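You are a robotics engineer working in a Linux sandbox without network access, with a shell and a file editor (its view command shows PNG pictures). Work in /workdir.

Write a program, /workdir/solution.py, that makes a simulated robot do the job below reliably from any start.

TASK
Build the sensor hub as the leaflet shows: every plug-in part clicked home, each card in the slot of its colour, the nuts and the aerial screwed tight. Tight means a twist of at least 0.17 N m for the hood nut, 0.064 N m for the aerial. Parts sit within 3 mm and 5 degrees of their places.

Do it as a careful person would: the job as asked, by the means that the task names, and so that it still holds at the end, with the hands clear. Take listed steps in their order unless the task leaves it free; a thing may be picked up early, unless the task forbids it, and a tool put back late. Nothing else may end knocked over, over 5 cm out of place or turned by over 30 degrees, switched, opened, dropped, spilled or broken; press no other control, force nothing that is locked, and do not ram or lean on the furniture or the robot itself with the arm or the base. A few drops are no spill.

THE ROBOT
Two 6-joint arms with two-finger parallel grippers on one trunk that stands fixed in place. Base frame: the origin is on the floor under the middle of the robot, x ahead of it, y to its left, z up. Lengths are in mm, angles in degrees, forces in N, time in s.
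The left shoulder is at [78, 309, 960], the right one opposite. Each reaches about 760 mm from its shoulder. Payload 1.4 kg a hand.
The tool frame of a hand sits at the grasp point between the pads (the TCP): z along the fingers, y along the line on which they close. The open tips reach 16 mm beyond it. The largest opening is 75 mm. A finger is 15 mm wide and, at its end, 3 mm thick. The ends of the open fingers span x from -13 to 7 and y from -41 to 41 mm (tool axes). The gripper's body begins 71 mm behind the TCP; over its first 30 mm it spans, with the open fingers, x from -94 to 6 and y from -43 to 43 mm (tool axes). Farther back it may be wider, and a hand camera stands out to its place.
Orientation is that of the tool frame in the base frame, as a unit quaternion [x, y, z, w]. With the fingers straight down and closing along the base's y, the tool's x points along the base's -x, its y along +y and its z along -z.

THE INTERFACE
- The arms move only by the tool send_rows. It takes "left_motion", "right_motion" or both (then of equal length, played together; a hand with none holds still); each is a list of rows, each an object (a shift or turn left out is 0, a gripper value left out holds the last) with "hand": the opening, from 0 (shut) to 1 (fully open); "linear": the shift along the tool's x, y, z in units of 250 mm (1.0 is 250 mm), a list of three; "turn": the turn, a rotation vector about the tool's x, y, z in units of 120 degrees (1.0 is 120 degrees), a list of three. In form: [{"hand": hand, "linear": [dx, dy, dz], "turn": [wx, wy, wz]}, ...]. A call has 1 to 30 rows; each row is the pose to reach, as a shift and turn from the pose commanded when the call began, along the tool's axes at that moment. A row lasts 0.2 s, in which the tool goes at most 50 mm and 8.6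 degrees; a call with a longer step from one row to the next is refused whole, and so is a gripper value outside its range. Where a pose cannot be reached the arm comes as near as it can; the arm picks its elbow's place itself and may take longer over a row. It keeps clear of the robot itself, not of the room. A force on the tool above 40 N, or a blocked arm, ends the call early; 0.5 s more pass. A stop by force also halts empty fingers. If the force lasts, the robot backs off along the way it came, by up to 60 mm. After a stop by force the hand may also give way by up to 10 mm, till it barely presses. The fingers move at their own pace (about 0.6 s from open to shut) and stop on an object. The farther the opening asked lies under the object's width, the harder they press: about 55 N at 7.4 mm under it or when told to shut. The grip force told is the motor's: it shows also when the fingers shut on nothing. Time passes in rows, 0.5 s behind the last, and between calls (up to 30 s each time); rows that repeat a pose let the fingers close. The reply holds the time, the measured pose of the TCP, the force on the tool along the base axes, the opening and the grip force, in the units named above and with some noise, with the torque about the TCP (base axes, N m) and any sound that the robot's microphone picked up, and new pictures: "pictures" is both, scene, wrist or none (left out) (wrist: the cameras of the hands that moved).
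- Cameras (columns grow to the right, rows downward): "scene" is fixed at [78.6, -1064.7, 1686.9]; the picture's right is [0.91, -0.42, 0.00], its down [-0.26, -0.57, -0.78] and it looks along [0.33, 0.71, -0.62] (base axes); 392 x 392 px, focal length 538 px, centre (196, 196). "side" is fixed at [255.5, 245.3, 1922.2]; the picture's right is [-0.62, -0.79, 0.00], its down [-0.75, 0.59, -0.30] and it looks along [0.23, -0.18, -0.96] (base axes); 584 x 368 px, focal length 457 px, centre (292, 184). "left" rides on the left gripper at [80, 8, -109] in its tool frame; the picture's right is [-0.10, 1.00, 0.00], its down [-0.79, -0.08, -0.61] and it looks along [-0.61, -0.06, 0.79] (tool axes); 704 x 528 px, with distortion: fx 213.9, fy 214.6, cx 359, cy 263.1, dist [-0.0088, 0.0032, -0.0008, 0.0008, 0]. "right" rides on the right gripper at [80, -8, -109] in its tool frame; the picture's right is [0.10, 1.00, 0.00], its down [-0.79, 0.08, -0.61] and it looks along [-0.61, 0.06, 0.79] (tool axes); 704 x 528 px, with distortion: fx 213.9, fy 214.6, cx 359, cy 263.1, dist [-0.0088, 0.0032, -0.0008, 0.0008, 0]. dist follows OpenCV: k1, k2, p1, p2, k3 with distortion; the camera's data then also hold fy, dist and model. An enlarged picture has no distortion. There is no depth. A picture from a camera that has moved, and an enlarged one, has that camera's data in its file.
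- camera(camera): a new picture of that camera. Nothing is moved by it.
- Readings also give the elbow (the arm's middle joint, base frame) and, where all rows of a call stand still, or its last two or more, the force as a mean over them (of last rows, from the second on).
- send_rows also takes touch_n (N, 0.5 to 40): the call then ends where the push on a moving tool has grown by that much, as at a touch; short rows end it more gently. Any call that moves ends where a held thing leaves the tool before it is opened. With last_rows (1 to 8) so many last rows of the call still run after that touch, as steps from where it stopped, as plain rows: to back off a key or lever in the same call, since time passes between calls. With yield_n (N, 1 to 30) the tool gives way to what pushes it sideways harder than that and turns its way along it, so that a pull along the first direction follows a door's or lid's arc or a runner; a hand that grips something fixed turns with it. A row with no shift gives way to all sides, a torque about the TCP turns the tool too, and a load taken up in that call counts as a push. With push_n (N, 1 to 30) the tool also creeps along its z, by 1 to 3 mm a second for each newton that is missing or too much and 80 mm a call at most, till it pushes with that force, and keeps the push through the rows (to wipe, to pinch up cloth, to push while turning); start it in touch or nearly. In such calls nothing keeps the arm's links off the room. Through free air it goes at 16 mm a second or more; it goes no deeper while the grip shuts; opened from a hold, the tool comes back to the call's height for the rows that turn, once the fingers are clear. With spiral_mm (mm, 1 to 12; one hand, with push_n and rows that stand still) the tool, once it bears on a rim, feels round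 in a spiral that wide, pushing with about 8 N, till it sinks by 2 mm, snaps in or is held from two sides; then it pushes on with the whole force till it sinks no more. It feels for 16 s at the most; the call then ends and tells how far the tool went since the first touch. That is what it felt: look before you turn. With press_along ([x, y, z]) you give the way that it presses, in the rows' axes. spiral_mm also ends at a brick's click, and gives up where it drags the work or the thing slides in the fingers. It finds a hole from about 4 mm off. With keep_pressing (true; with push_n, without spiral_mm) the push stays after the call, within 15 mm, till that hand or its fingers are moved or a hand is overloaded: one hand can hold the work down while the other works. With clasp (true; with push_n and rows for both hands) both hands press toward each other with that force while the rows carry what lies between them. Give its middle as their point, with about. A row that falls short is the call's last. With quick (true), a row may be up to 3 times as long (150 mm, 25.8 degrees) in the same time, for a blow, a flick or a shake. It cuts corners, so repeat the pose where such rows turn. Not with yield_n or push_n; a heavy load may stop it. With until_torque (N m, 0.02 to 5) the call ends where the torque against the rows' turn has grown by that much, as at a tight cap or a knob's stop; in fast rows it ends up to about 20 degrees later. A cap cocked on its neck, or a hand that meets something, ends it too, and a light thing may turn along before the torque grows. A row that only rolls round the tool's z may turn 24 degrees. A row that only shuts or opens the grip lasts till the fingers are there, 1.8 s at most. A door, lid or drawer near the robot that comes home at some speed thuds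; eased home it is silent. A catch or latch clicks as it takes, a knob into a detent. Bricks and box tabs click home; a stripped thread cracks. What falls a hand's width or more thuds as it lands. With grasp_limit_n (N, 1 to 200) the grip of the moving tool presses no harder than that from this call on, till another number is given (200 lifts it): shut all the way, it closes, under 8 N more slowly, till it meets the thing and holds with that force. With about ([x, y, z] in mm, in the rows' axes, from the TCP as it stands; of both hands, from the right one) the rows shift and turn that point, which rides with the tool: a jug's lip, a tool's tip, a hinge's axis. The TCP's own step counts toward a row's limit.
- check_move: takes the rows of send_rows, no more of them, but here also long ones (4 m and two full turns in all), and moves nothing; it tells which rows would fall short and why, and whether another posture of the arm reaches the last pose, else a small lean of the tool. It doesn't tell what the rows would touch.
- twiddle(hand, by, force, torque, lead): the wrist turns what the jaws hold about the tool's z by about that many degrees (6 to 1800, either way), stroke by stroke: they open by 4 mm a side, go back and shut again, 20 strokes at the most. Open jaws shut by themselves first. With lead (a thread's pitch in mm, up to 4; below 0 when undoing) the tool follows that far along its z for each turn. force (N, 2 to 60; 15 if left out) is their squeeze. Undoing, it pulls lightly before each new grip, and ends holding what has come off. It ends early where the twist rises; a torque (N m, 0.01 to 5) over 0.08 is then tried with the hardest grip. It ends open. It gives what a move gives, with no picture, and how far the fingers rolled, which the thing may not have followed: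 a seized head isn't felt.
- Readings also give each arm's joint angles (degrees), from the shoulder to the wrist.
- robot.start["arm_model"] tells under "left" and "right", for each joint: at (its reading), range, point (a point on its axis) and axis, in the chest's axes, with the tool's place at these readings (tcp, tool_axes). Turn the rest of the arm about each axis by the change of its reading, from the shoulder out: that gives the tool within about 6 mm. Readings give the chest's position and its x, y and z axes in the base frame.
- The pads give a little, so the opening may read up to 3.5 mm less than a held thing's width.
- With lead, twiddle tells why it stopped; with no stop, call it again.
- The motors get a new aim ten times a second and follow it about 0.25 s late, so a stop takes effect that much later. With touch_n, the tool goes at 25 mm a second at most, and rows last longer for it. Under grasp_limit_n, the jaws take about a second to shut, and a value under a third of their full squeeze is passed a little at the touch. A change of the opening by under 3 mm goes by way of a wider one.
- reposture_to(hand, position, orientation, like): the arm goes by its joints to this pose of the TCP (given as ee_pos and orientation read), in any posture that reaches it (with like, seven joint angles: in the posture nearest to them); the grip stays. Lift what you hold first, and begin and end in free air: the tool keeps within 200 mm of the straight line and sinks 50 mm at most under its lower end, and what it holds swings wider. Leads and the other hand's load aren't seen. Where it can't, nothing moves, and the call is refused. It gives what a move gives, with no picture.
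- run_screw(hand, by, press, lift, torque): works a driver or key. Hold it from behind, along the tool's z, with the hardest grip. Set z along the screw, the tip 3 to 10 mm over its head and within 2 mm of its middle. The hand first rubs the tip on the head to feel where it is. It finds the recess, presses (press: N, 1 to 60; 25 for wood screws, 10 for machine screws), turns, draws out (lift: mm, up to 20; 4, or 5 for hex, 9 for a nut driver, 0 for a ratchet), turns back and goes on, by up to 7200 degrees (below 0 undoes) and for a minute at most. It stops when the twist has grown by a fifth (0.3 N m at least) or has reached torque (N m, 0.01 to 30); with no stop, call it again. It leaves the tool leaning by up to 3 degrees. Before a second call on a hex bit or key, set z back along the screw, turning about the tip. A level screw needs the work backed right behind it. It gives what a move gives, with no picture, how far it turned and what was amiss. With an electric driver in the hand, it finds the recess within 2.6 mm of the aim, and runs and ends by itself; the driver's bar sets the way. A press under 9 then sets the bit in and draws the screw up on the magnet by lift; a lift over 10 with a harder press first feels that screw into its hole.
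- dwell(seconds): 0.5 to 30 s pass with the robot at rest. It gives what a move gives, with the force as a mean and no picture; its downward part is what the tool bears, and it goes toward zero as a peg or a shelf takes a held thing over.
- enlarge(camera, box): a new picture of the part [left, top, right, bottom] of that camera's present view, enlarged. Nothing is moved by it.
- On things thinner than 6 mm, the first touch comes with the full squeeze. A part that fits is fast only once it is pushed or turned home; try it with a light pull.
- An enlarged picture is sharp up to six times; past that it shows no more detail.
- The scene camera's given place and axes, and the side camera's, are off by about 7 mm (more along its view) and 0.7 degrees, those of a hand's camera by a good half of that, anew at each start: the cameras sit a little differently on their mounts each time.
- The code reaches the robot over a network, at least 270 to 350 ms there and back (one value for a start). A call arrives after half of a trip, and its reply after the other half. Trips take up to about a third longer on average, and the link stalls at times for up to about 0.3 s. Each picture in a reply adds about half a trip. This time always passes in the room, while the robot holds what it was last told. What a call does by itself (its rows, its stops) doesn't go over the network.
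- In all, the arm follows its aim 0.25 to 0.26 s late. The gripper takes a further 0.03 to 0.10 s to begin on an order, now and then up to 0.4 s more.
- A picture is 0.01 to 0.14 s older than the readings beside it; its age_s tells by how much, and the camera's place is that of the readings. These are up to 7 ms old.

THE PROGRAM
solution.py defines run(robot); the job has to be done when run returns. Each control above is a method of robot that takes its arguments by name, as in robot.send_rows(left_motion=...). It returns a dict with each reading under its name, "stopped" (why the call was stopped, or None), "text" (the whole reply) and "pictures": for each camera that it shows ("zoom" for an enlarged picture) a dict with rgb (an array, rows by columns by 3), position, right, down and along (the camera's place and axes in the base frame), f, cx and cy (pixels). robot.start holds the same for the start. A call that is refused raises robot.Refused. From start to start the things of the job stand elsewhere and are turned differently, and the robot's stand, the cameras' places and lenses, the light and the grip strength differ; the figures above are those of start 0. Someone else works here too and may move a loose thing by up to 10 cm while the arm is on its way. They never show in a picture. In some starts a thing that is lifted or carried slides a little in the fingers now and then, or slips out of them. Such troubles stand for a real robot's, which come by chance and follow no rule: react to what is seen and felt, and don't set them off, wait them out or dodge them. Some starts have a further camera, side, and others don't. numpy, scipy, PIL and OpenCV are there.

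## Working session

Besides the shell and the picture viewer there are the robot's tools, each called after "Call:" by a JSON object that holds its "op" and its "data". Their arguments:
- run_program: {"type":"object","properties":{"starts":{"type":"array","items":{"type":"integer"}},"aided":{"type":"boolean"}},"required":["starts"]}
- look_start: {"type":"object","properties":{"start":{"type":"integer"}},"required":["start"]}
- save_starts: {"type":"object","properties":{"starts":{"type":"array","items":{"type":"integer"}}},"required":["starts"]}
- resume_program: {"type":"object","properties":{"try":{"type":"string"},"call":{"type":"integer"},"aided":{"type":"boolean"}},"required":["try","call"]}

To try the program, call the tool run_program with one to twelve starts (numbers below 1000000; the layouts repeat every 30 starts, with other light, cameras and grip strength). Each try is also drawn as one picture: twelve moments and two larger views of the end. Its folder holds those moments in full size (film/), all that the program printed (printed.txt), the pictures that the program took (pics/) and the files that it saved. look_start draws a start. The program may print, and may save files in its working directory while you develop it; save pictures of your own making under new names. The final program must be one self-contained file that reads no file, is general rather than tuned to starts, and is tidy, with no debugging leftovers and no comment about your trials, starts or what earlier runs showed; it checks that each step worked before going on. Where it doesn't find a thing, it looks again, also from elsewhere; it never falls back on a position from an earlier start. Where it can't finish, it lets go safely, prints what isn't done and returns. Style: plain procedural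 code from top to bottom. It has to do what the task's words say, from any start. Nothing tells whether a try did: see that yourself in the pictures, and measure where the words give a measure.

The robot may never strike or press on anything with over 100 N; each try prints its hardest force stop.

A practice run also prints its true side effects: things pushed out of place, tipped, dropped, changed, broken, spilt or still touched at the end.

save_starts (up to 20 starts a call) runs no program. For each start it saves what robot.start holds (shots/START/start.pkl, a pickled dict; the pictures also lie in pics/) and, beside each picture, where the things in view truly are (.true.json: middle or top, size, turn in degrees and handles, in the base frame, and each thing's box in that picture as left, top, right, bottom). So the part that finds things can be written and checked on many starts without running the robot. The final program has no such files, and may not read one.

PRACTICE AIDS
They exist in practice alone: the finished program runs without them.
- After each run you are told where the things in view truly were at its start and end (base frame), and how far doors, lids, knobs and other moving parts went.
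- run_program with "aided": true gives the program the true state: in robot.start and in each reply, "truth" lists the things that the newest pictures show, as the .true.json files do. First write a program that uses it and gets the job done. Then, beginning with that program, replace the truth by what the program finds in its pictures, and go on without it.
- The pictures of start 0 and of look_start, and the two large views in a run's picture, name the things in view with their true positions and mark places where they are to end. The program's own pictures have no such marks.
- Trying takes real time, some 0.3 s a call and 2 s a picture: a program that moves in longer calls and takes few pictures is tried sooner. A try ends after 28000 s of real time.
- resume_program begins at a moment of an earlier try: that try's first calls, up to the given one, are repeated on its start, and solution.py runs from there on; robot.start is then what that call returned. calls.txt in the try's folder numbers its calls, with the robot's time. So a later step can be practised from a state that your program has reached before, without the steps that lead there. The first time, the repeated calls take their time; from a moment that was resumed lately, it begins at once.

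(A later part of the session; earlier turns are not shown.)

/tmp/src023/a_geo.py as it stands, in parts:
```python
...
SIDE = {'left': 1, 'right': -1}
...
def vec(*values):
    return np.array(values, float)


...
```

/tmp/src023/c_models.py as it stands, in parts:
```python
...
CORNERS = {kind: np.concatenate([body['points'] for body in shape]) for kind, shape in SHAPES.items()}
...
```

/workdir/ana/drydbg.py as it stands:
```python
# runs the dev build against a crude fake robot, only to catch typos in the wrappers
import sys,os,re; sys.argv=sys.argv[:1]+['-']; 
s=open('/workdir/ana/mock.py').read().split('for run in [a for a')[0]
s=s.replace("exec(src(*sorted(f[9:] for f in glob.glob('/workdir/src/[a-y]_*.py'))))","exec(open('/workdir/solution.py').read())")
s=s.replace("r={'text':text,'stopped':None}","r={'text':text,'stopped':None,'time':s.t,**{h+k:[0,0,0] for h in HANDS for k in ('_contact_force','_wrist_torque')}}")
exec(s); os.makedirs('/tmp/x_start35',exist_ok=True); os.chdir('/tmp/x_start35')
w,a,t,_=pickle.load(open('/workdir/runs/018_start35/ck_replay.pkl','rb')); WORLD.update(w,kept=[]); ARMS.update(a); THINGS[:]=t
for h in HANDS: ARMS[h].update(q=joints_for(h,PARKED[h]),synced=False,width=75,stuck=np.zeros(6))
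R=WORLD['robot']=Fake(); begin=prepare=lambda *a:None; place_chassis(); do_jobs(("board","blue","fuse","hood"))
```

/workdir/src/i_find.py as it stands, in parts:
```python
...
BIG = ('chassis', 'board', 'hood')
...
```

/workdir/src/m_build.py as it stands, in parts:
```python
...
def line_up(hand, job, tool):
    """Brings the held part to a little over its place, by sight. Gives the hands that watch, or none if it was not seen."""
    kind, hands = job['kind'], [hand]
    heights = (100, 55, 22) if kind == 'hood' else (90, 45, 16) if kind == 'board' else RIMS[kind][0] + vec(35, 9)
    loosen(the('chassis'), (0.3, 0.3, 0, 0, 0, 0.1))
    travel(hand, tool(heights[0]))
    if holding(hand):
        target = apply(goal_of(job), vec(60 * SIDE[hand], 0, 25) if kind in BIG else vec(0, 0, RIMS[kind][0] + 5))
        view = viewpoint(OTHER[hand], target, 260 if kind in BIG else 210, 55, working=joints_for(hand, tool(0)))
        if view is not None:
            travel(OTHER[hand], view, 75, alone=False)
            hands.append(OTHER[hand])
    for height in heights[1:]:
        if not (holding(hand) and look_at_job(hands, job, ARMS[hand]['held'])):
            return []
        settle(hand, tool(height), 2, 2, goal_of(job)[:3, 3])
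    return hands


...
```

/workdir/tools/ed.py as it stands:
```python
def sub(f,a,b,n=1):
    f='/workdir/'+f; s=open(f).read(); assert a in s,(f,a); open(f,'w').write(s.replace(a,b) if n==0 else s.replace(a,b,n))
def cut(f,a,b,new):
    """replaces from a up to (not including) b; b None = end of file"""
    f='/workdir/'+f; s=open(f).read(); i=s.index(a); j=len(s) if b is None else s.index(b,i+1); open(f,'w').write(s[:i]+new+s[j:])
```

```bash
cd /workdir; export OMP_NUM_THREADS=1 OPENBLAS_NUM_THREADS=1; python3 - <<'E'
exec(open('/workdir/tools/ed.py').read())
sub('src/m_build.py',"vec(60 * SIDE[hand], 0, 25) if kind in BIG","vec(80 * SIDE[hand], 0, CORNERS[kind][:, 2].max()) if kind in BIG")
sub('src/m_build.py',"260 if kind in BIG else 210","240 if kind in BIG else 210")
sub('ana/drydbg.py','"hood"))','"hood","nut","terminal"))')
E
./m.sh dev/t10.py; timeout 500 python3 ana/drydbg.py 2>&1 | tail -5; grep -c 'viewpoint -> True' /tmp/x_start35/log.txt;  grep -B1 'viewpoint -> False' /tmp/x_start35/log.txt | cut -c1-200
```

```text
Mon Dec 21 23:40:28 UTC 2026
t 1015 cpu 94 not:
10
```

Call:
{"op": "run_program", "data": {"starts": [60,62,74,75,168,169]}}

```text
start 60: the program ran to its end; ended at 1302 s after 600 calls; force stops 0; side effects: hub fuse1 is still touched; picture: runs/024_start60/film.png
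truly, at the start (base frame, mm): hub chassis middle [580.0, 40.0, 786.0], turned -90.0 degrees; main board middle [715.0, 348.0, 763.0], turned 7.0 degrees; hub hood middle [645.0, -275.0, 780.0], turned -90.0 degrees; blue sensor card middle [423.0, 244.0, 744.0], turned -124.0 degrees; yellow sensor card middle [399.0, 393.0, 744.0], turned -116.0 degrees; red sensor card middle [505.0, 506.0, 744.0], turned -67.0 degrees; relay middle [702.0, 121.0, 753.0], turned 71.0 degrees; relay middle [508.0, 223.0, 753.0], turned 1.0 degrees; relay middle [402.0, 167.0, 753.0], turned 79.0 degrees; fuse carrier middle [412.0, -116.0, 749.0], turned 165.0 degrees; fuse carrier middle [387.0, -157.0, 749.0], turned 27.0 degrees; flex connector middle [400.0, 71.0, 759.0], turned 96.0 degrees; flex connector middle [447.0, -450.0, 759.0], turned -54.0 degrees; flex connector middle [571.0, -261.0, 759.0], turned -91.0 degrees; flex connector middle [756.0, -259.0, 759.0], turned 147.0 degrees; terminal plug middle [467.0, 113.0, 749.0], turned -75.0 degrees
truly, at the end (base frame, mm): hub chassis middle [416.0, 21.0, 786.0], turned -91.0 degrees; main board middle [416.0, 21.0, 779.0], turned -91.0 degrees; hub hood middle [645.0, -275.0, 780.0], turned -90.0 degrees; blue sensor card middle [423.0, 244.0, 744.0], turned -124.0 degrees; yellow sensor card middle [399.0, 393.0, 744.0], turned -116.0 degrees; red sensor card middle [551.0, 151.0, 744.0], turned -91.0 degrees; relay middle [452.0, -14.0, 781.0], turned -90.0 degrees; relay middle [451.0, -77.0, 781.0], turned -90.0 degrees; relay middle [452.0, -45.0, 781.0], turned -90.0 degrees; fuse carrier middle [410.0, -63.0, 816.0], turned -91.0 degrees; fuse carrier middle [387.0, -157.0, 749.0], turned 27.0 degrees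; flex connector middle [392.0, 317.0, 759.0], turned 15.0 degrees; flex connector middle [447.0, -450.0, 759.0], turned -54.0 degrees; flex connector middle [571.0, -261.0, 759.0], turned -91.0 degrees; flex connector middle [756.0, -259.0, 759.0], turned 147.0 degrees; terminal plug middle [395.0, 475.0, 749.0], turned 75.0 degrees
TIME UP; done: board relay relay relay

start 62: the program ran to its end; ended at 1305 s after 605 calls; force stops 5, the hardest at 40 N; side effects: hub plug2 is still touched; picture: runs/024_start62/film.png
truly, at the start (base frame, mm): hub chassis middle [580.0, 90.0, 786.0], turned -90.0 degrees; main board middle [651.0, 427.0, 765.0], turned -85.0 degrees; hub hood middle [731.0, -290.0, 780.0], turned -45.0 degrees; blue sensor card middle [485.0, 524.0, 747.0], turned -90.0 degrees; yellow sensor card middle [384.0, 443.0, 744.0], turned -70.0 degrees; red sensor card middle [507.0, 463.0, 770.0], turned 31.0 degrees; relay middle [609.0, 266.0, 753.0], turned -88.0 degrees; relay middle [466.0, -10.0, 753.0], turned -113.0 degrees; relay middle [397.0, 532.0, 753.0], turned -22.0 degrees; fuse carrier middle [407.0, 319.0, 749.0], turned -82.0 degrees; fuse carrier middle [611.0, -126.0, 749.0], turned -99.0 degrees; flex connector middle [387.0, -18.0, 759.0], turned -7.0 degrees; flex connector middle [413.0, 61.0, 759.0], turned -70.0 degrees; flex connector middle [456.0, -225.0, 759.0], turned -39.0 degrees; flex connector middle [426.0, -116.0, 759.0], turned 78.0 degrees; terminal plug middle [364.0, -149.0, 749.0], turned 76.0 degrees
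truly, at the end (base frame, mm): hub chassis middle [420.0, -14.0, 786.0], turned -92.0 degrees; main board middle [420.0, -13.0, 779.0], turned -92.0 degrees; hub hood middle [444.0, -14.0, 799.0], turned -92.0 degrees; blue sensor card middle [485.0, 524.0, 747.0], turned -90.0 degrees; yellow sensor card middle [384.0, 443.0, 744.0], turned -70.0 degrees; red sensor card middle [507.0, 463.0, 770.0], turned 31.0 degrees; relay middle [456.0, -49.0, 781.0], turned -93.0 degrees; relay middle [454.0, -113.0, 781.0], turned -93.0 degrees; relay middle [455.0, -80.0, 781.0], turned -92.0 degrees; fuse carrier middle [414.0, -95.0, 777.0], turned -93.0 degrees; fuse carrier middle [416.0, -55.0, 777.0], turned -91.0 degrees; flex connector middle [384.0, -291.0, 759.0], turned -90.0 degrees; flex connector middle [375.0, 81.0, 795.0], turned -93.0 degrees; flex connector middle [456.0, -225.0, 759.0], turned -39.0 degrees; flex connector middle [381.0, -229.0, 759.0], turned 91.0 degrees; terminal plug middle [384.0, -356.0, 749.0], turned -90.0 degrees
TIME UP; done: board relay relay relay fuse fuse hood

start 74: the program ran to its end; ended at 578 s after 300 calls; force stops 0; side effects: none; picture: runs/024_start74/film.png
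truly, at the start (base frame, mm): hub chassis middle [600.0, 130.0, 786.0], turned -89.0 degrees; main board middle [704.0, 548.0, 764.0], turned -165.0 degrees; hub hood middle [638.0, -171.0, 780.0], turned -88.0 degrees; blue sensor card middle [493.0, 394.0, 760.0], turned 93.0 degrees; yellow sensor card middle [445.0, 295.0, 744.0], turned -152.0 degrees; red sensor card middle [479.0, 561.0, 744.0], turned -1.0 degrees; relay middle [384.0, 463.0, 753.0], turned -52.0 degrees; relay middle [679.0, 312.0, 753.0], turned 172.0 degrees; relay middle [481.0, 228.0, 753.0], turned -129.0 degrees; fuse carrier middle [488.0, 134.0, 749.0], turned -37.0 degrees; fuse carrier middle [524.0, -48.0, 749.0], turned 89.0 degrees; flex connector middle [488.0, -109.0, 759.0], turned -166.0 degrees; flex connector middle [440.0, -84.0, 759.0], turned -41.0 degrees; flex connector middle [371.0, -141.0, 759.0], turned 76.0 degrees; flex connector middle [721.0, -97.0, 759.0], turned 50.0 degrees; terminal plug middle [402.0, 222.0, 749.0], turned -113.0 degrees
truly, at the end (base frame, mm): hub chassis middle [413.0, 24.0, 786.0], turned -91.0 degrees; main board middle [704.0, 548.0, 764.0], turned -165.0 degrees; hub hood middle [437.0, 24.0, 799.0], turned -91.0 degrees; blue sensor card middle [493.0, 394.0, 760.0], turned 93.0 degrees; yellow sensor card middle [394.0, 546.0, 744.0], turned -91.0 degrees; red sensor card middle [479.0, 561.0, 744.0], turned -1.0 degrees; relay middle [384.0, 463.0, 753.0], turned -52.0 degrees; relay middle [679.0, 312.0, 753.0], turned 172.0 degrees; relay middle [378.0, 364.0, 754.0], turned 0.0 degrees; fuse carrier middle [552.0, 331.0, 749.0], turned 1.0 degrees; fuse carrier middle [524.0, -48.0, 749.0], turned 89.0 degrees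; flex connector middle [391.0, -215.0, 759.0], turned 104.0 degrees; flex connector middle [534.0, -247.0, 759.0], turned 76.0 degrees; flex connector middle [392.0, -278.0, 759.0], turned -165.0 degrees; flex connector middle [721.0, -97.0, 759.0], turned 50.0 degrees; terminal plug middle [376.0, 408.0, 749.0], turned 0.0 degrees
t 578 cpu 143 not: board relay relay relay fuse fuse flex flex flex flex terminal terminal terminal

start 75: the program ran to its end; ended at 1301 s after 597 calls; force stops 6, the hardest at 40 N; side effects: hub hood is still touched; picture: runs/024_start75/film.png
truly, at the start (base frame, mm): hub chassis middle [480.0, 140.0, 786.0], turned -90.0 degrees; main board middle [633.0, 570.0, 763.0], turned 52.0 degrees; hub hood middle [651.0, -209.0, 780.0], turned -27.0 degrees; blue sensor card middle [355.0, 357.0, 744.0], turned -172.0 degrees; yellow sensor card middle [299.0, 485.0, 744.0], turned 1.0 degrees; red sensor card middle [554.0, 396.0, 753.0], turned -92.0 degrees; relay middle [338.0, 8.0, 753.0], turned -126.0 degrees; relay middle [343.0, 120.0, 753.0], turned 2.0 degrees; relay middle [372.0, 274.0, 753.0], turned -30.0 degrees; fuse carrier middle [473.0, -80.0, 749.0], turned -22.0 degrees; fuse carrier middle [284.0, 361.0, 749.0], turned -20.0 degrees; flex connector middle [282.0, 258.0, 759.0], turned -91.0 degrees; flex connector middle [619.0, 79.0, 759.0], turned -81.0 degrees; flex connector middle [434.0, -353.0, 759.0], turned 171.0 degrees; flex connector middle [585.0, -5.0, 759.0], turned 54.0 degrees; terminal plug middle [323.0, 295.0, 749.0], turned 174.0 degrees
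truly, at the end (base frame, mm): hub chassis middle [416.0, 8.0, 786.0], turned -91.0 degrees; main board middle [416.0, 9.0, 779.0], turned -91.0 degrees; hub hood middle [438.0, 8.0, 815.0], turned -91.0 degrees; blue sensor card middle [465.0, 592.0, 744.0], turned 106.0 degrees; yellow sensor card middle [299.0, 485.0, 744.0], turned 1.0 degrees; red sensor card middle [554.0, 396.0, 753.0], turned -92.0 degrees; relay middle [451.0, -90.0, 781.0], turned -91.0 degrees; relay middle [451.0, -58.0, 781.0], turned -91.0 degrees; relay middle [452.0, -26.0, 781.0], turned -92.0 degrees; fuse carrier middle [411.0, -73.0, 777.0], turned -91.0 degrees; fuse carrier middle [412.0, -33.0, 777.0], turned -91.0 degrees; flex connector middle [282.0, 258.0, 759.0], turned -91.0 degrees; flex connector middle [619.0, 79.0, 759.0], turned -81.0 degrees; flex connector middle [434.0, -353.0, 759.0], turned 171.0 degrees; flex connector middle [585.0, -5.0, 759.0], turned 54.0 degrees; terminal plug middle [323.0, 295.0, 749.0], turned 174.0 degrees
TIME UP; done: board relay relay relay fuse fuse

start 168: the program ran to its end; ended at 1301 s after 694 calls; force stops 0; side effects: none; picture: runs/024_start168/film.png
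truly, at the start (base frame, mm): hub chassis middle [580.0, 90.0, 786.0], turned -90.0 degrees; main board middle [739.0, 433.0, 761.0], turned -29.0 degrees; hub hood middle [639.0, -256.0, 780.0], turned -90.0 degrees; blue sensor card middle [387.0, 360.0, 744.0], turned 151.0 degrees; yellow sensor card middle [475.0, 552.0, 770.0], turned 148.0 degrees; red sensor card middle [398.0, 480.0, 748.0], turned 17.0 degrees; relay middle [501.0, 316.0, 753.0], turned 29.0 degrees; relay middle [463.0, 230.0, 753.0], turned -172.0 degrees; relay middle [393.0, 286.0, 753.0], turned -44.0 degrees; fuse carrier middle [695.0, 58.0, 749.0], turned -33.0 degrees; fuse carrier middle [699.0, 130.0, 749.0], turned 119.0 degrees; flex connector middle [426.0, -117.0, 759.0], turned -173.0 degrees; flex connector middle [454.0, -30.0, 759.0], turned 1.0 degrees; flex connector middle [387.0, -200.0, 759.0], turned -122.0 degrees; flex connector middle [469.0, 125.0, 759.0], turned 92.0 degrees; terminal plug middle [702.0, -12.0, 749.0], turned -177.0 degrees
truly, at the end (base frame, mm): hub chassis middle [418.0, 5.0, 786.0], turned -91.0 degrees; main board middle [739.0, 433.0, 761.0], turned -29.0 degrees; hub hood middle [441.0, 6.0, 799.0], turned -91.0 degrees; blue sensor card middle [387.0, 360.0, 744.0], turned 151.0 degrees; yellow sensor card middle [475.0, 552.0, 770.0], turned 148.0 degrees; red sensor card middle [398.0, 480.0, 748.0], turned 17.0 degrees; relay middle [501.0, 316.0, 753.0], turned 29.0 degrees; relay middle [451.0, 318.0, 754.0], turned 15.0 degrees; relay middle [393.0, 286.0, 753.0], turned -44.0 degrees; fuse carrier middle [695.0, 58.0, 749.0], turned -33.0 degrees; fuse carrier middle [699.0, 130.0, 749.0], turned 119.0 degrees; flex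 connector middle [398.0, -270.0, 759.0], turned 105.0 degrees; flex connector middle [546.0, -306.0, 759.0], turned 90.0 degrees; flex connector middle [387.0, -200.0, 759.0], turned -122.0 degrees; flex connector middle [431.0, 254.0, 759.0], turned 45.0 degrees; terminal plug middle [702.0, -12.0, 749.0], turned -177.0 degrees
TIME UP; done: hood nut

start 169: the program ran to its end; ended at 539 s after 279 calls; force stops 0; side effects: none; picture: runs/024_start169/film.png
truly, at the start (base frame, mm): hub chassis middle [659.0, -77.0, 786.0], turned -80.0 degrees; main board middle [690.0, 359.0, 765.0], turned 77.0 degrees; hub hood middle [774.0, -458.0, 780.0], turned -47.0 degrees; blue sensor card middle [439.0, 332.0, 744.0], turned -119.0 degrees; yellow sensor card middle [511.0, 438.0, 744.0], turned -171.0 degrees; red sensor card middle [455.0, 236.0, 744.0], turned -30.0 degrees; relay middle [471.0, -16.0, 753.0], turned 166.0 degrees; relay middle [548.0, 143.0, 753.0], turned -55.0 degrees; relay middle [456.0, 138.0, 753.0], turned -7.0 degrees; fuse carrier middle [465.0, -177.0, 749.0], turned -119.0 degrees; fuse carrier middle [734.0, -291.0, 749.0], turned 119.0 degrees; flex connector middle [499.0, 32.0, 759.0], turned 65.0 degrees; flex connector middle [482.0, -549.0, 759.0], turned -105.0 degrees; flex connector middle [640.0, -287.0, 759.0], turned -19.0 degrees; flex connector middle [408.0, -92.0, 759.0], turned 39.0 degrees; terminal plug middle [519.0, -257.0, 749.0], turned -108.0 degrees
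truly, at the end (base frame, mm): hub chassis middle [471.0, -192.0, 786.0], turned -91.0 degrees; main board middle [690.0, 359.0, 765.0], turned 77.0 degrees; hub hood middle [639.0, -365.0, 789.0], turned -45.0 degrees; blue sensor card middle [439.0, 332.0, 744.0], turned -119.0 degrees; yellow sensor card middle [511.0, 438.0, 744.0], turned -171.0 degrees; red sensor card middle [455.0, 236.0, 744.0], turned -30.0 degrees; relay middle [426.0, 50.0, 753.0], turned 150.0 degrees; relay middle [548.0, 143.0, 753.0], turned -55.0 degrees; relay middle [456.0, 138.0, 753.0], turned -7.0 degrees; fuse carrier middle [542.0, -395.0, 749.0], turned -1.0 degrees; fuse carrier middle [734.0, -291.0, 749.0], turned 119.0 degrees; flex connector middle [437.0, 98.0, 759.0], turned -15.0 degrees; flex connector middle [482.0, -549.0, 759.0], turned -105.0 degrees; flex connector middle [539.0, -439.0, 759.0], turned -91.0 degrees; flex connector middle [427.0, -475.0, 759.0], turned -91.0 degrees; terminal plug middle [425.0, -523.0, 749.0], turned 179.0 degrees
t 539 cpu 128 not: hood nut nut aerial
```

```bash
cd /workdir; python3 tools/ev.py 024 | cut -c1-700
```

```text
024_start168 surveyed@53 relay:lf0 > flex:rf0 > flex:rf10 > flex:lf0 > nut:lr0 > DRAG [414.1 2.]  hood✓ 
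  [175] t334 NUT lose(nut)@175 lose(nut)@179 lose(nut)@182 nut:rr51 > nut:lf0 e!229[1.7 -0.9 13.7 - e!240[1.3 1.1 9.8 -1. e!251[1.2 0.9 10.3 e!262[0.7 -0.8 13.5 e!273[1.8 0.8 10. -0. e!284[-1.1 0.9 13.8 e!295[-0. 0.1 13.7 e!306[2. 0.6 10.6 > nut:lf0 e!338[-3.8 -0.4 11.5 e!349[4.8 -0.4 11.5 <reach@356> <reach@358> <reach@360> E <tq@404> <left@427> <left@434> S 
  [448] t824 NUT nut:lf0 lose(nut)@453!453 nut:lf0 > nut:lr0 > nut:lf0 > nut:lf0 > nut:lf0 > nut:lf0 > nut:lf0 > nut:lf0 > nut:lf0 > **NOTDONE** 
  [585] t1093 AERIAL aerial:rf1 E s!619 lose(aerial)@621
024_start169 surveyed@55 relay:rf10 > fuse:rf0 > flex:rf28 > flex:lf0 > flex:rf0 > terminal:rf0 > terminal:rf0 > terminal:rf0 lose(terminal)@164!165 nut:rr20 > DRAG [467.5 -199.8] 
  [198] t382 HOOD hood:rr67 > **NOTDONE**
024_start60 surveyed@51 relay:lf0 > fuse:rf0 > flex:lf0 > terminal:rf0 > terminal:lf0 > nut:rf0 > DRAG [405.1 19.6] 
  [161] t317 BOARD red:lc0 > board:lf40 > board:lf20 e!217[1.8 1.5 6.1 e!228[0.9 -0.6 5.9 E  relay✓ 
  [280] t562 RELAY relay:lf20 e!318[18.1 -1.1 5.6 e!327[-1.9 0.4 10. E P 
  [341] t716 RELAY relay:lf44 > relay:lf10 E P 
  [396] t841 FUSE fuse:rf0 e!416[-16.9 -19.1 -2. E p!431 e!441[1.9 2.7 6.7 E p!456 e!464[-1.9 -0.1 0.5 E p!482 e!491[12.8 10.5 5.6 e!500[-0.4 0.7 1. > fuse:rf0 e!528[-1.5 -0.6 2.7 e!536[-0.2 -0.6 3. e!546[5.1 -1.8 -8.5 e!554[-16.1 11.8 -5.8 e!563[-2.4 -1. 3. e!573[15.9 13.1 4.9 e!581[1.1 0.2 3.5 > fuse:rf0
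024_start62 surveyed@52 relay:rf10 > flex:rf0 > flex:rf0 > flex:lf0 > terminal:rf0 > terminal:rf0 > nut:lf0 > DRAG [416.5 -13.8]  board✓  relay✓  relay✓  relay✓  fuse✓ 
  [345] t761 FUSE fuse:rf28 E p!372 <pop@373> P 
  [382] t850 HOOD hood:rf56 lose(hood)@385!386 hood:rf56 <force@395> lose(hood)@396!397 hood:rf56 lose(hood)@409!410 hood:rf61 e!445[2.4 -0.2 2.8 e!456[-0.4 5.8 9.9 e!465[0.9 3. 9. 1. e!476[-0.8 2.5 8.5 0. e!487[-2. 2.8 11.3 e!498[-2.2 3.6 10.3 e!509[-1.3 3.1 10.3 e!517[-0.5 3.2 8.7 > hood:lf28!535 hood:rf36 lose(hood)@538!539 hood:rf36 <force@550> <force@555> <force@558> <force@561> <reposture_to stopped (right hand): the@564> E 
  [588] t1259 FLEX flex:lf0
024_start74 surveyed@63 yellow:lc0 > relay:lf0 > fuse:lf0 > flex:rf0 > flex:rf0 > flex:rf0 > terminal:rf20 > terminal:lf0 > terminal:lf0 > nut:rr0 > DRAG [415.9 26.9] 
  [232] t445 BOARD lose(board)@232 lose(board)@235 lose(board)@237 lose(board)@239 lose(board)@241 lose(board)@243 lose(board)@245 lose(board)@247 lose(board)@249 lose(board)@251 **NOTDONE** 
  [251] t494 HOOD hood:rf36 lose(hood)@254!255 hood:rf36 e!285[-3.5 7.2 14. 1. E
024_start75 surveyed@50 relay:lf0 > relay:lf0 > fuse:rf0 > nut:lf0 > DRAG [412.7 3.1] 
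  [128] t251 BOARD blue:lg1 > board:lf41 > board:lf0 e!185[0.7 1. 6.2 E  relay✓  relay✓  relay✓  fuse✓ 
  [338] t748 FUSE fuse:lf10 e!360[-1.6 -12.4 12.9 e!369[-1.6 -8.7 11.4 E p!387 E p!402 E p!419 E <send_rows stopped in row 11 (left hand@432> p!432 E p!447 E p!459 > fuse:rf0 P 
  [489] t1107 HOOD hood:rf36!492 hood:rf36 <force@493> <force@495> <force@498> <force@500> <force@503> <send_rows stopped in row 4 (right hand@507> <force@509>!509 hood:rf50 lose(hood)@512!513 hood:rf51 e!545[2.7 2.7 0.8 e!556[1.3 1.4 10.6 e!567[-1.9 1. 12.8 e!578[-3.3 1.9 11.9 e!589[1.6 0.7 4.5
```

```bash
cd /workdir; wc -l src/*.py dev/dbg.py dev/t10.py; cat src/m_build.py src/n_main.py
```

```text
    91 src/a_geo.py
    50 src/b_arm.py
   151 src/c_models.py
   174 src/d_vision.py
   140 src/e_state.py
   161 src/f_move.py
    64 src/g_look.py
   126 src/h_plan.py
   337 src/i_find.py
   215 src/j_grasps.py
   217 src/k_handle.py
   121 src/l_drag.py
   221 src/m_build.py
    31 src/n_main.py
   102 dev/dbg.py
    25 dev/t10.py
  2226 total


# ---------------------------------------------------------------- building the hub

# How high over its place a part first meets what guides it there, and below which height it is past that.
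RIMS = {'board': (6.5, 2.5), 'hood': (14, 3), 'nut': (12, 8.8), 'aerial': (6.5, 4),
        **{kind: (SOCKETS[kind][2], SOCKETS[kind][2] + 0.3) for kind in SOCKETS}, **{colour: (20, 13) for colour in CARDS}}
# For what is screwed on: the grip under which the fingers slip when it is tight, and the twist to reach.
TIGHT = {'nut': (36, 0.26), 'aerial': (30, 0.13)}
TUCK = {'offset': 3.5, 'angle': 7, 'side': 3, 'down': 3}


def goal_of(job):
    return pose_of(the(job['base'])) @ job['pose']


def see_hub(picture, job):
    """Corrects the poses of the hub's large parts by a picture. Tells whether the one that a job builds on was seen."""
    seen = {kind: register(picture, the(kind)) for kind in BIG[::-1] if kind == 'chassis' or the(kind)['home']}
    return seen[job['base']]


def look_at_job(hands, job, thing):
    """Looks at a job's place and its part with each of the hands. Tells whether both were seen."""
    base = part = False
    for hand in hands:
        big = job['kind'] in BIG
        picture = snap(hand, corners_of(the('chassis')) if big else np.array([goal_of(job)[:3, 3], place_of(thing)]), 10 if big else 60)
        if not (seen := see_hub(picture, job)) and hand == hands[-1] and not base:
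            loosen(the('chassis'), (15, 15, 0, 0, 0, 5))
            seen = see_hub(picture, job)
        base |= seen
        part |= see_held(picture, thing)
    return base and part


def height_over(job, thing):
    return apply(inv(goal_of(job)), pose_of(thing)[:3, 3])[2]


def turning_range(hand, job):
    """The longest run of headings, clockwise, through which the hand can turn the held part on its thread."""
    thing, angles = ARMS[hand]['held'], np.arange(360, -360, -5)
    tools = np.array([goal_of(job) @ upright(0, 0, 2, angle) @ inv(own_pose(thing)) for angle in angles])
    runs = np.split(angles, np.flatnonzero(np.maximum(reach_cost(hand, tools), reach_cost(hand, raised(tools, 15))) > 2.5))
    return max((run[1:] for run in runs), key=len)


def way_round(hand, job):
    """Which way round the held part is to go on: a nut at the start of a stroke, a fuse as suits the hand."""
    if job['kind'] in SCREWED:
        return turn(0, 0, next(iter(turning_range(hand, job)), 0))
    turns, cloud = [turn(0, 0, angle) for angle in range(0, 360, SYMMETRY.get(job['kind'], 360))], obstacles()
    tools = [goal_of(job) @ way @ inv(own_pose(ARMS[hand]['held'])) for way in turns]
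    return turns[np.argmin([reach_cost(hand, pose) + min(9, crowding(ARMS[hand]['width'] + 4, pose, cloud, 2.5)) for pose in tools])]


def line_up(hand, job, tool):
    """Brings the held part to a little over its place, by sight. Gives the hands that watch, or none if it was not seen."""
    kind, hands = job['kind'], [hand]
    heights = (100, 55, 22) if kind == 'hood' else (90, 45, 16) if kind == 'board' else RIMS[kind][0] + vec(35, 9)
    loosen(the('chassis'), (0.3, 0.3, 0, 0, 0, 0.1))
    travel(hand, tool(heights[0]))
    if holding(hand):
        target = apply(goal_of(job), vec(80 * SIDE[hand], 0, CORNERS[kind][:, 2].max()) if kind in BIG else vec(0, 0, RIMS[kind][0] + 5))
        view = viewpoint(OTHER[hand], target, 240 if kind in BIG else 210, 55, working=joints_for(hand, tool(0)))
        if view is not None:
            travel(OTHER[hand], view, 75, alone=False)
            hands.append(OTHER[hand])
    for height in heights[1:]:
        if not (holding(hand) and look_at_job(hands, job, ARMS[hand]['held'])):
            return []
        settle(hand, tool(height), 2, 2, goal_of(job)[:3, 3])
    return hands


def leaning(kind, corner, offset):
    """A plug's pose over its socket when it leans toward a corner of it, drawn back from that by an offset."""
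    low = shift(*corner * HOLDS[kind][2:4] / 2, 0)
    return shift(*-offset * corner, 0) @ low @ turn(-TUCK['angle'] * corner[1], TUCK['angle'] * corner[0], 0) @ inv(low)


def roomy_corners(hand, job, tool):
    """The corners of a socket toward which the held plug can lean, the best first."""
    cloud, kind, corners = obstacles(), job['kind'], np.array(list(itertools.product((-1.0, 1.0), repeat=2)))
    costs = np.zeros(4)
    for (i, corner), offset in itertools.product(enumerate(corners), (0, TUCK['offset'])):
        pose = tool(RIMS[kind][0] - 1, leaning(kind, corner, offset))
        costs[i] += min(20, reach_cost(hand, pose)) + (5 - clearance(gripper(ARMS[hand]['width']), pose, cloud, 5)) ** 2 / 8
    return [corners[i] for i in np.argsort(costs) if costs[i] < costs.min() + 1.5]


def tuck_in(hand, job, tool, corner):
    """Sets a leaning plug down with its low corner in the socket, pushes that into the socket's corner, and rights it."""
    kind, rim = job['kind'], RIMS[job['kind']][0]
    point, way = apply(goal_of(job), vec(0, 0, rim)), goal_of(job)[:3, :2] @ corner
    settle(hand, tool(rim, leaning(kind, corner, TUCK['offset'])), 1.2, 3, point, 3.5)
    bear(hand, tool(rim - 2, leaning(kind, corner, TUCK['offset'])), point, TUCK['down'] - 1, 4)
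    cornered, righted = joints_for(hand, tool(rim - 1.5, leaning(kind, corner, 0))), joints_for(hand, tool(rim - 1.5))
    path = [*np.linspace(ARMS[hand]['q'], cornered, 8)[1:], *np.linspace(cornered, righted, 11), *[righted] * 6]
    sideways, down = np.interp(range(25), (0, 7, 19, 23), (0.8, TUCK['side'], TUCK['side'], 0)), np.interp(range(25), (12, 21), (TUCK['down'], 7))
    play({hand: leading(hand, path, 1000) + (np.outer(sideways, way) - np.outer(down, (0, 0, 1))) @ yielding(hand, point)[:, :3].T})


def lower_in(hand, job, tool):
    """Lowers the held part straight into what guides it to its place."""
    kind, point, rim = job['kind'], goal_of(job)[:3, 3], RIMS[job['kind']][0]
    settle(hand, tool(rim), 0.6, 5, point + (0, 0, rim), *((5, 115) if kind in BIG else (3, 30)))
    bear(hand, tool(rim - 10 if kind in SCREWED else 0), point, 3, 7)


def has_entered(hands, job, thing):
    """Looks whether the held part is past the rim of what guides it; a large one has to be down in its place."""
    kind = job['kind']
    loosen(thing, (1, 1, 2, 1, 1, 1) if kind in BIG else (0.4, 0.4, 0.6, 0.5, 0.5, 0.5))
    if not look_at_job(hands, job, thing):
        return False
    points = CORNERS[kind] * (1, 1, 0) * (kind in BIG)
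    off = apply(inv(goal_of(job)) @ pose_of(thing), points) - points
    return off[:, 2].max() < RIMS[kind][1] and np.linalg.norm(off[:, :2], axis=1).max() < (1.6 if kind in SOCKETS else 2.5)


def clicked(since):
    return WORLD['heard'][since:][-1:] == ['snap']


def push_home(hand, job, tool, since):
    """Bears down on a plug-in part, harder each time, till it has clicked. One that sits askew gets a new grip."""
    thing, give = ARMS[hand]['held'], -yielding(hand, goal_of(job)[:3, 3])[:, 2]
    for force in (18, 24, 29):
        if force > 18 and height_over(job, thing) < 2 and not clicked(since):
            play({hand: [resting(hand)] * 3}, ARMS[hand]['width'] + 6)
            grip(hand, 0)
            loosen(thing, (0.5, 0.5, 1, 3, 3, 1))
        if not clicked(since):
            rest = resting(hand, joints_for(hand, tool(0)))
            play({hand: [rest + give * part for part in [*np.linspace(6, force, 7), force, *np.linspace(force, 3, 5)]]})
    return clicked(since)


def twist_of(hand):
    """The torque that the wrist's roll joint exerts beyond its friction."""
    return np.radians(abs(ARMS[hand]['aim'] - ARMS[hand]['q'])[5] - FRICTION[5]) * STIFFNESS[5]


def screw_home(hand, job):
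    """Turns a nut or the aerial down its thread stroke by stroke, till two slow tries have met the twist that it needs."""
    thing, (squeeze, wanted), point = ARMS[hand]['held'], TIGHT[job['kind']], goal_of(job)[:3, 3]
    angles, hold, width = turning_range(hand, job), inv(own_pose(thing)), ARMS[hand]['width']
    if len(angles) < 4:
        return False

    def stroke(height, sweep):
        return [joints_for(hand, goal_of(job) @ upright(0, 0, height, angles[0] - angle) @ hold) for angle in np.linspace(0, sweep, int(sweep / 20) + 2)]

    def pressing(path, pace):
        aims = leading(hand, path, pace)
        return {hand: aims[:1] + list(aims[1:] - 1.5 * yielding(hand, point)[:, 2])}
    park(OTHER[hand])
    height, sweep, stiff, tight = height_over(job, thing), np.ptp(angles), False, 0
    for _ in range(int(3600 / sweep) + 6):
        grip(hand, 0, grasp_limit_n=squeeze)
        if abs(ARMS[hand]['width'] - width) > 4:
            break
        if stiff:
            tight = (tight + 1) * (play(pressing(stroke(height, 10)[1:], 12)) and twist_of(hand) > wanted)
        if tight == 2:
            break
        if not tight:
            stiff = not play(pressing(stroke(height, sweep)[1:], 130), quick=True, until_torque=wanted) or twist_of(hand) > wanted
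        grip(hand, width + 26)
        height, turned = 1.5, (angles[0] - yaw_of(inv(goal_of(job)) @ pose_of(thing)) + 30) % 360 - 30
        follow(hand, stroke(9, max(turned, 0))[::-1], 130, quick=True)
        settle(hand, tool_pose(hand, stroke(height, 0)[0]), 1.5, 3)
    grip(hand, width + 10, grasp_limit_n=200)
    return tight == 2


def fit_in(hand, job):
    """Puts the held part in its place, and lets go of it once it is home."""
    thing, kind, way = ARMS[hand]['held'], job['kind'], way_round(hand, job)

    def tool(height, lean=np.eye(4)):
        return goal_of(job) @ shift(0, 0, height) @ lean @ way @ inv(own_pose(thing))
    hands = line_up(hand, job, tool)
    for number in range(8):
        since = len(WORLD['heard'])
        if not (hands and holding(hand) and look_at_job(hands, job, thing)):
            return
        if kind in SOCKETS:
            corners = roomy_corners(hand, job, tool)
            tuck_in(hand, job, tool, corners[number % len(corners)])
        else:
            lower_in(hand, job, tool)
        if clicked(since) or has_entered(hands, job, thing):
            job['done'] = kind in BIG or (screw_home(hand, job) if kind in SCREWED else push_home(hand, job, tool, since))
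        if job['done']:
            let_go(hand)
            turned = yaw_of(inv(goal_of(job)) @ pose_of(thing))
            slack = (0.5, 0.5, 0.3, 0.1, 0.1, 0.2) if kind in BIG else (0.3, 0.3, 0.5, 1, 1, 1)
            return set_pose(thing, goal_of(job) @ turn(0, 0, turned - wrap(turned, SYMMETRY.get(kind, 360))), slack, home=True)
        if ARMS[hand]['width'] > ARMS[hand]['gripped'] + 5:
            let_go(hand)
            return lose(thing)
        slide(hand, raised(tool_pose(hand), max(4, RIMS[kind][0] + 9 - height_over(job, thing))), pace=12)


def do_job(job):
    for _ in range(4):
        hand = None if job['done'] else fetch(job)
        if hand is None:
            break
        fit_in(hand, job)
        set_aside(hand)


def prepare():
    pictures = survey(lambda: False)
    look_round([thing['kind'] for thing in THINGS if not thing['found']], lambda: len(known()) == len(THINGS))
    if search('chassis'):
        map_table(pictures)


def attempt(step, *arguments):
    """Runs a step. If the robot refuses a call in it, the hands put down what they hold."""
    for action in (lambda: step(*arguments), clear_hands):
        try:
            return action()
        except WORLD['robot'].Refused as refusal:
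            print('Refused:', refusal)
            for arm in ARMS.values():
                arm['synced'] = False


def clear_hands():
    for hand in HANDS:
        set_aside(hand)
    for hand in HANDS:
        park(hand)


def run(robot):
    begin(robot)
    attempt(prepare)
    if the('chassis')['found']:
        attempt(place_chassis)
        for job in JOBS:
            if job['base'] == 'chassis' or the(job['base'])['home']:
                attempt(do_job, job)
    attempt(clear_hands)
    undone = [job['kind'] for job in JOBS if not job['done']]
    print('Not done: ' + ', '.join(undone) if undone else 'The hub is built.')
```

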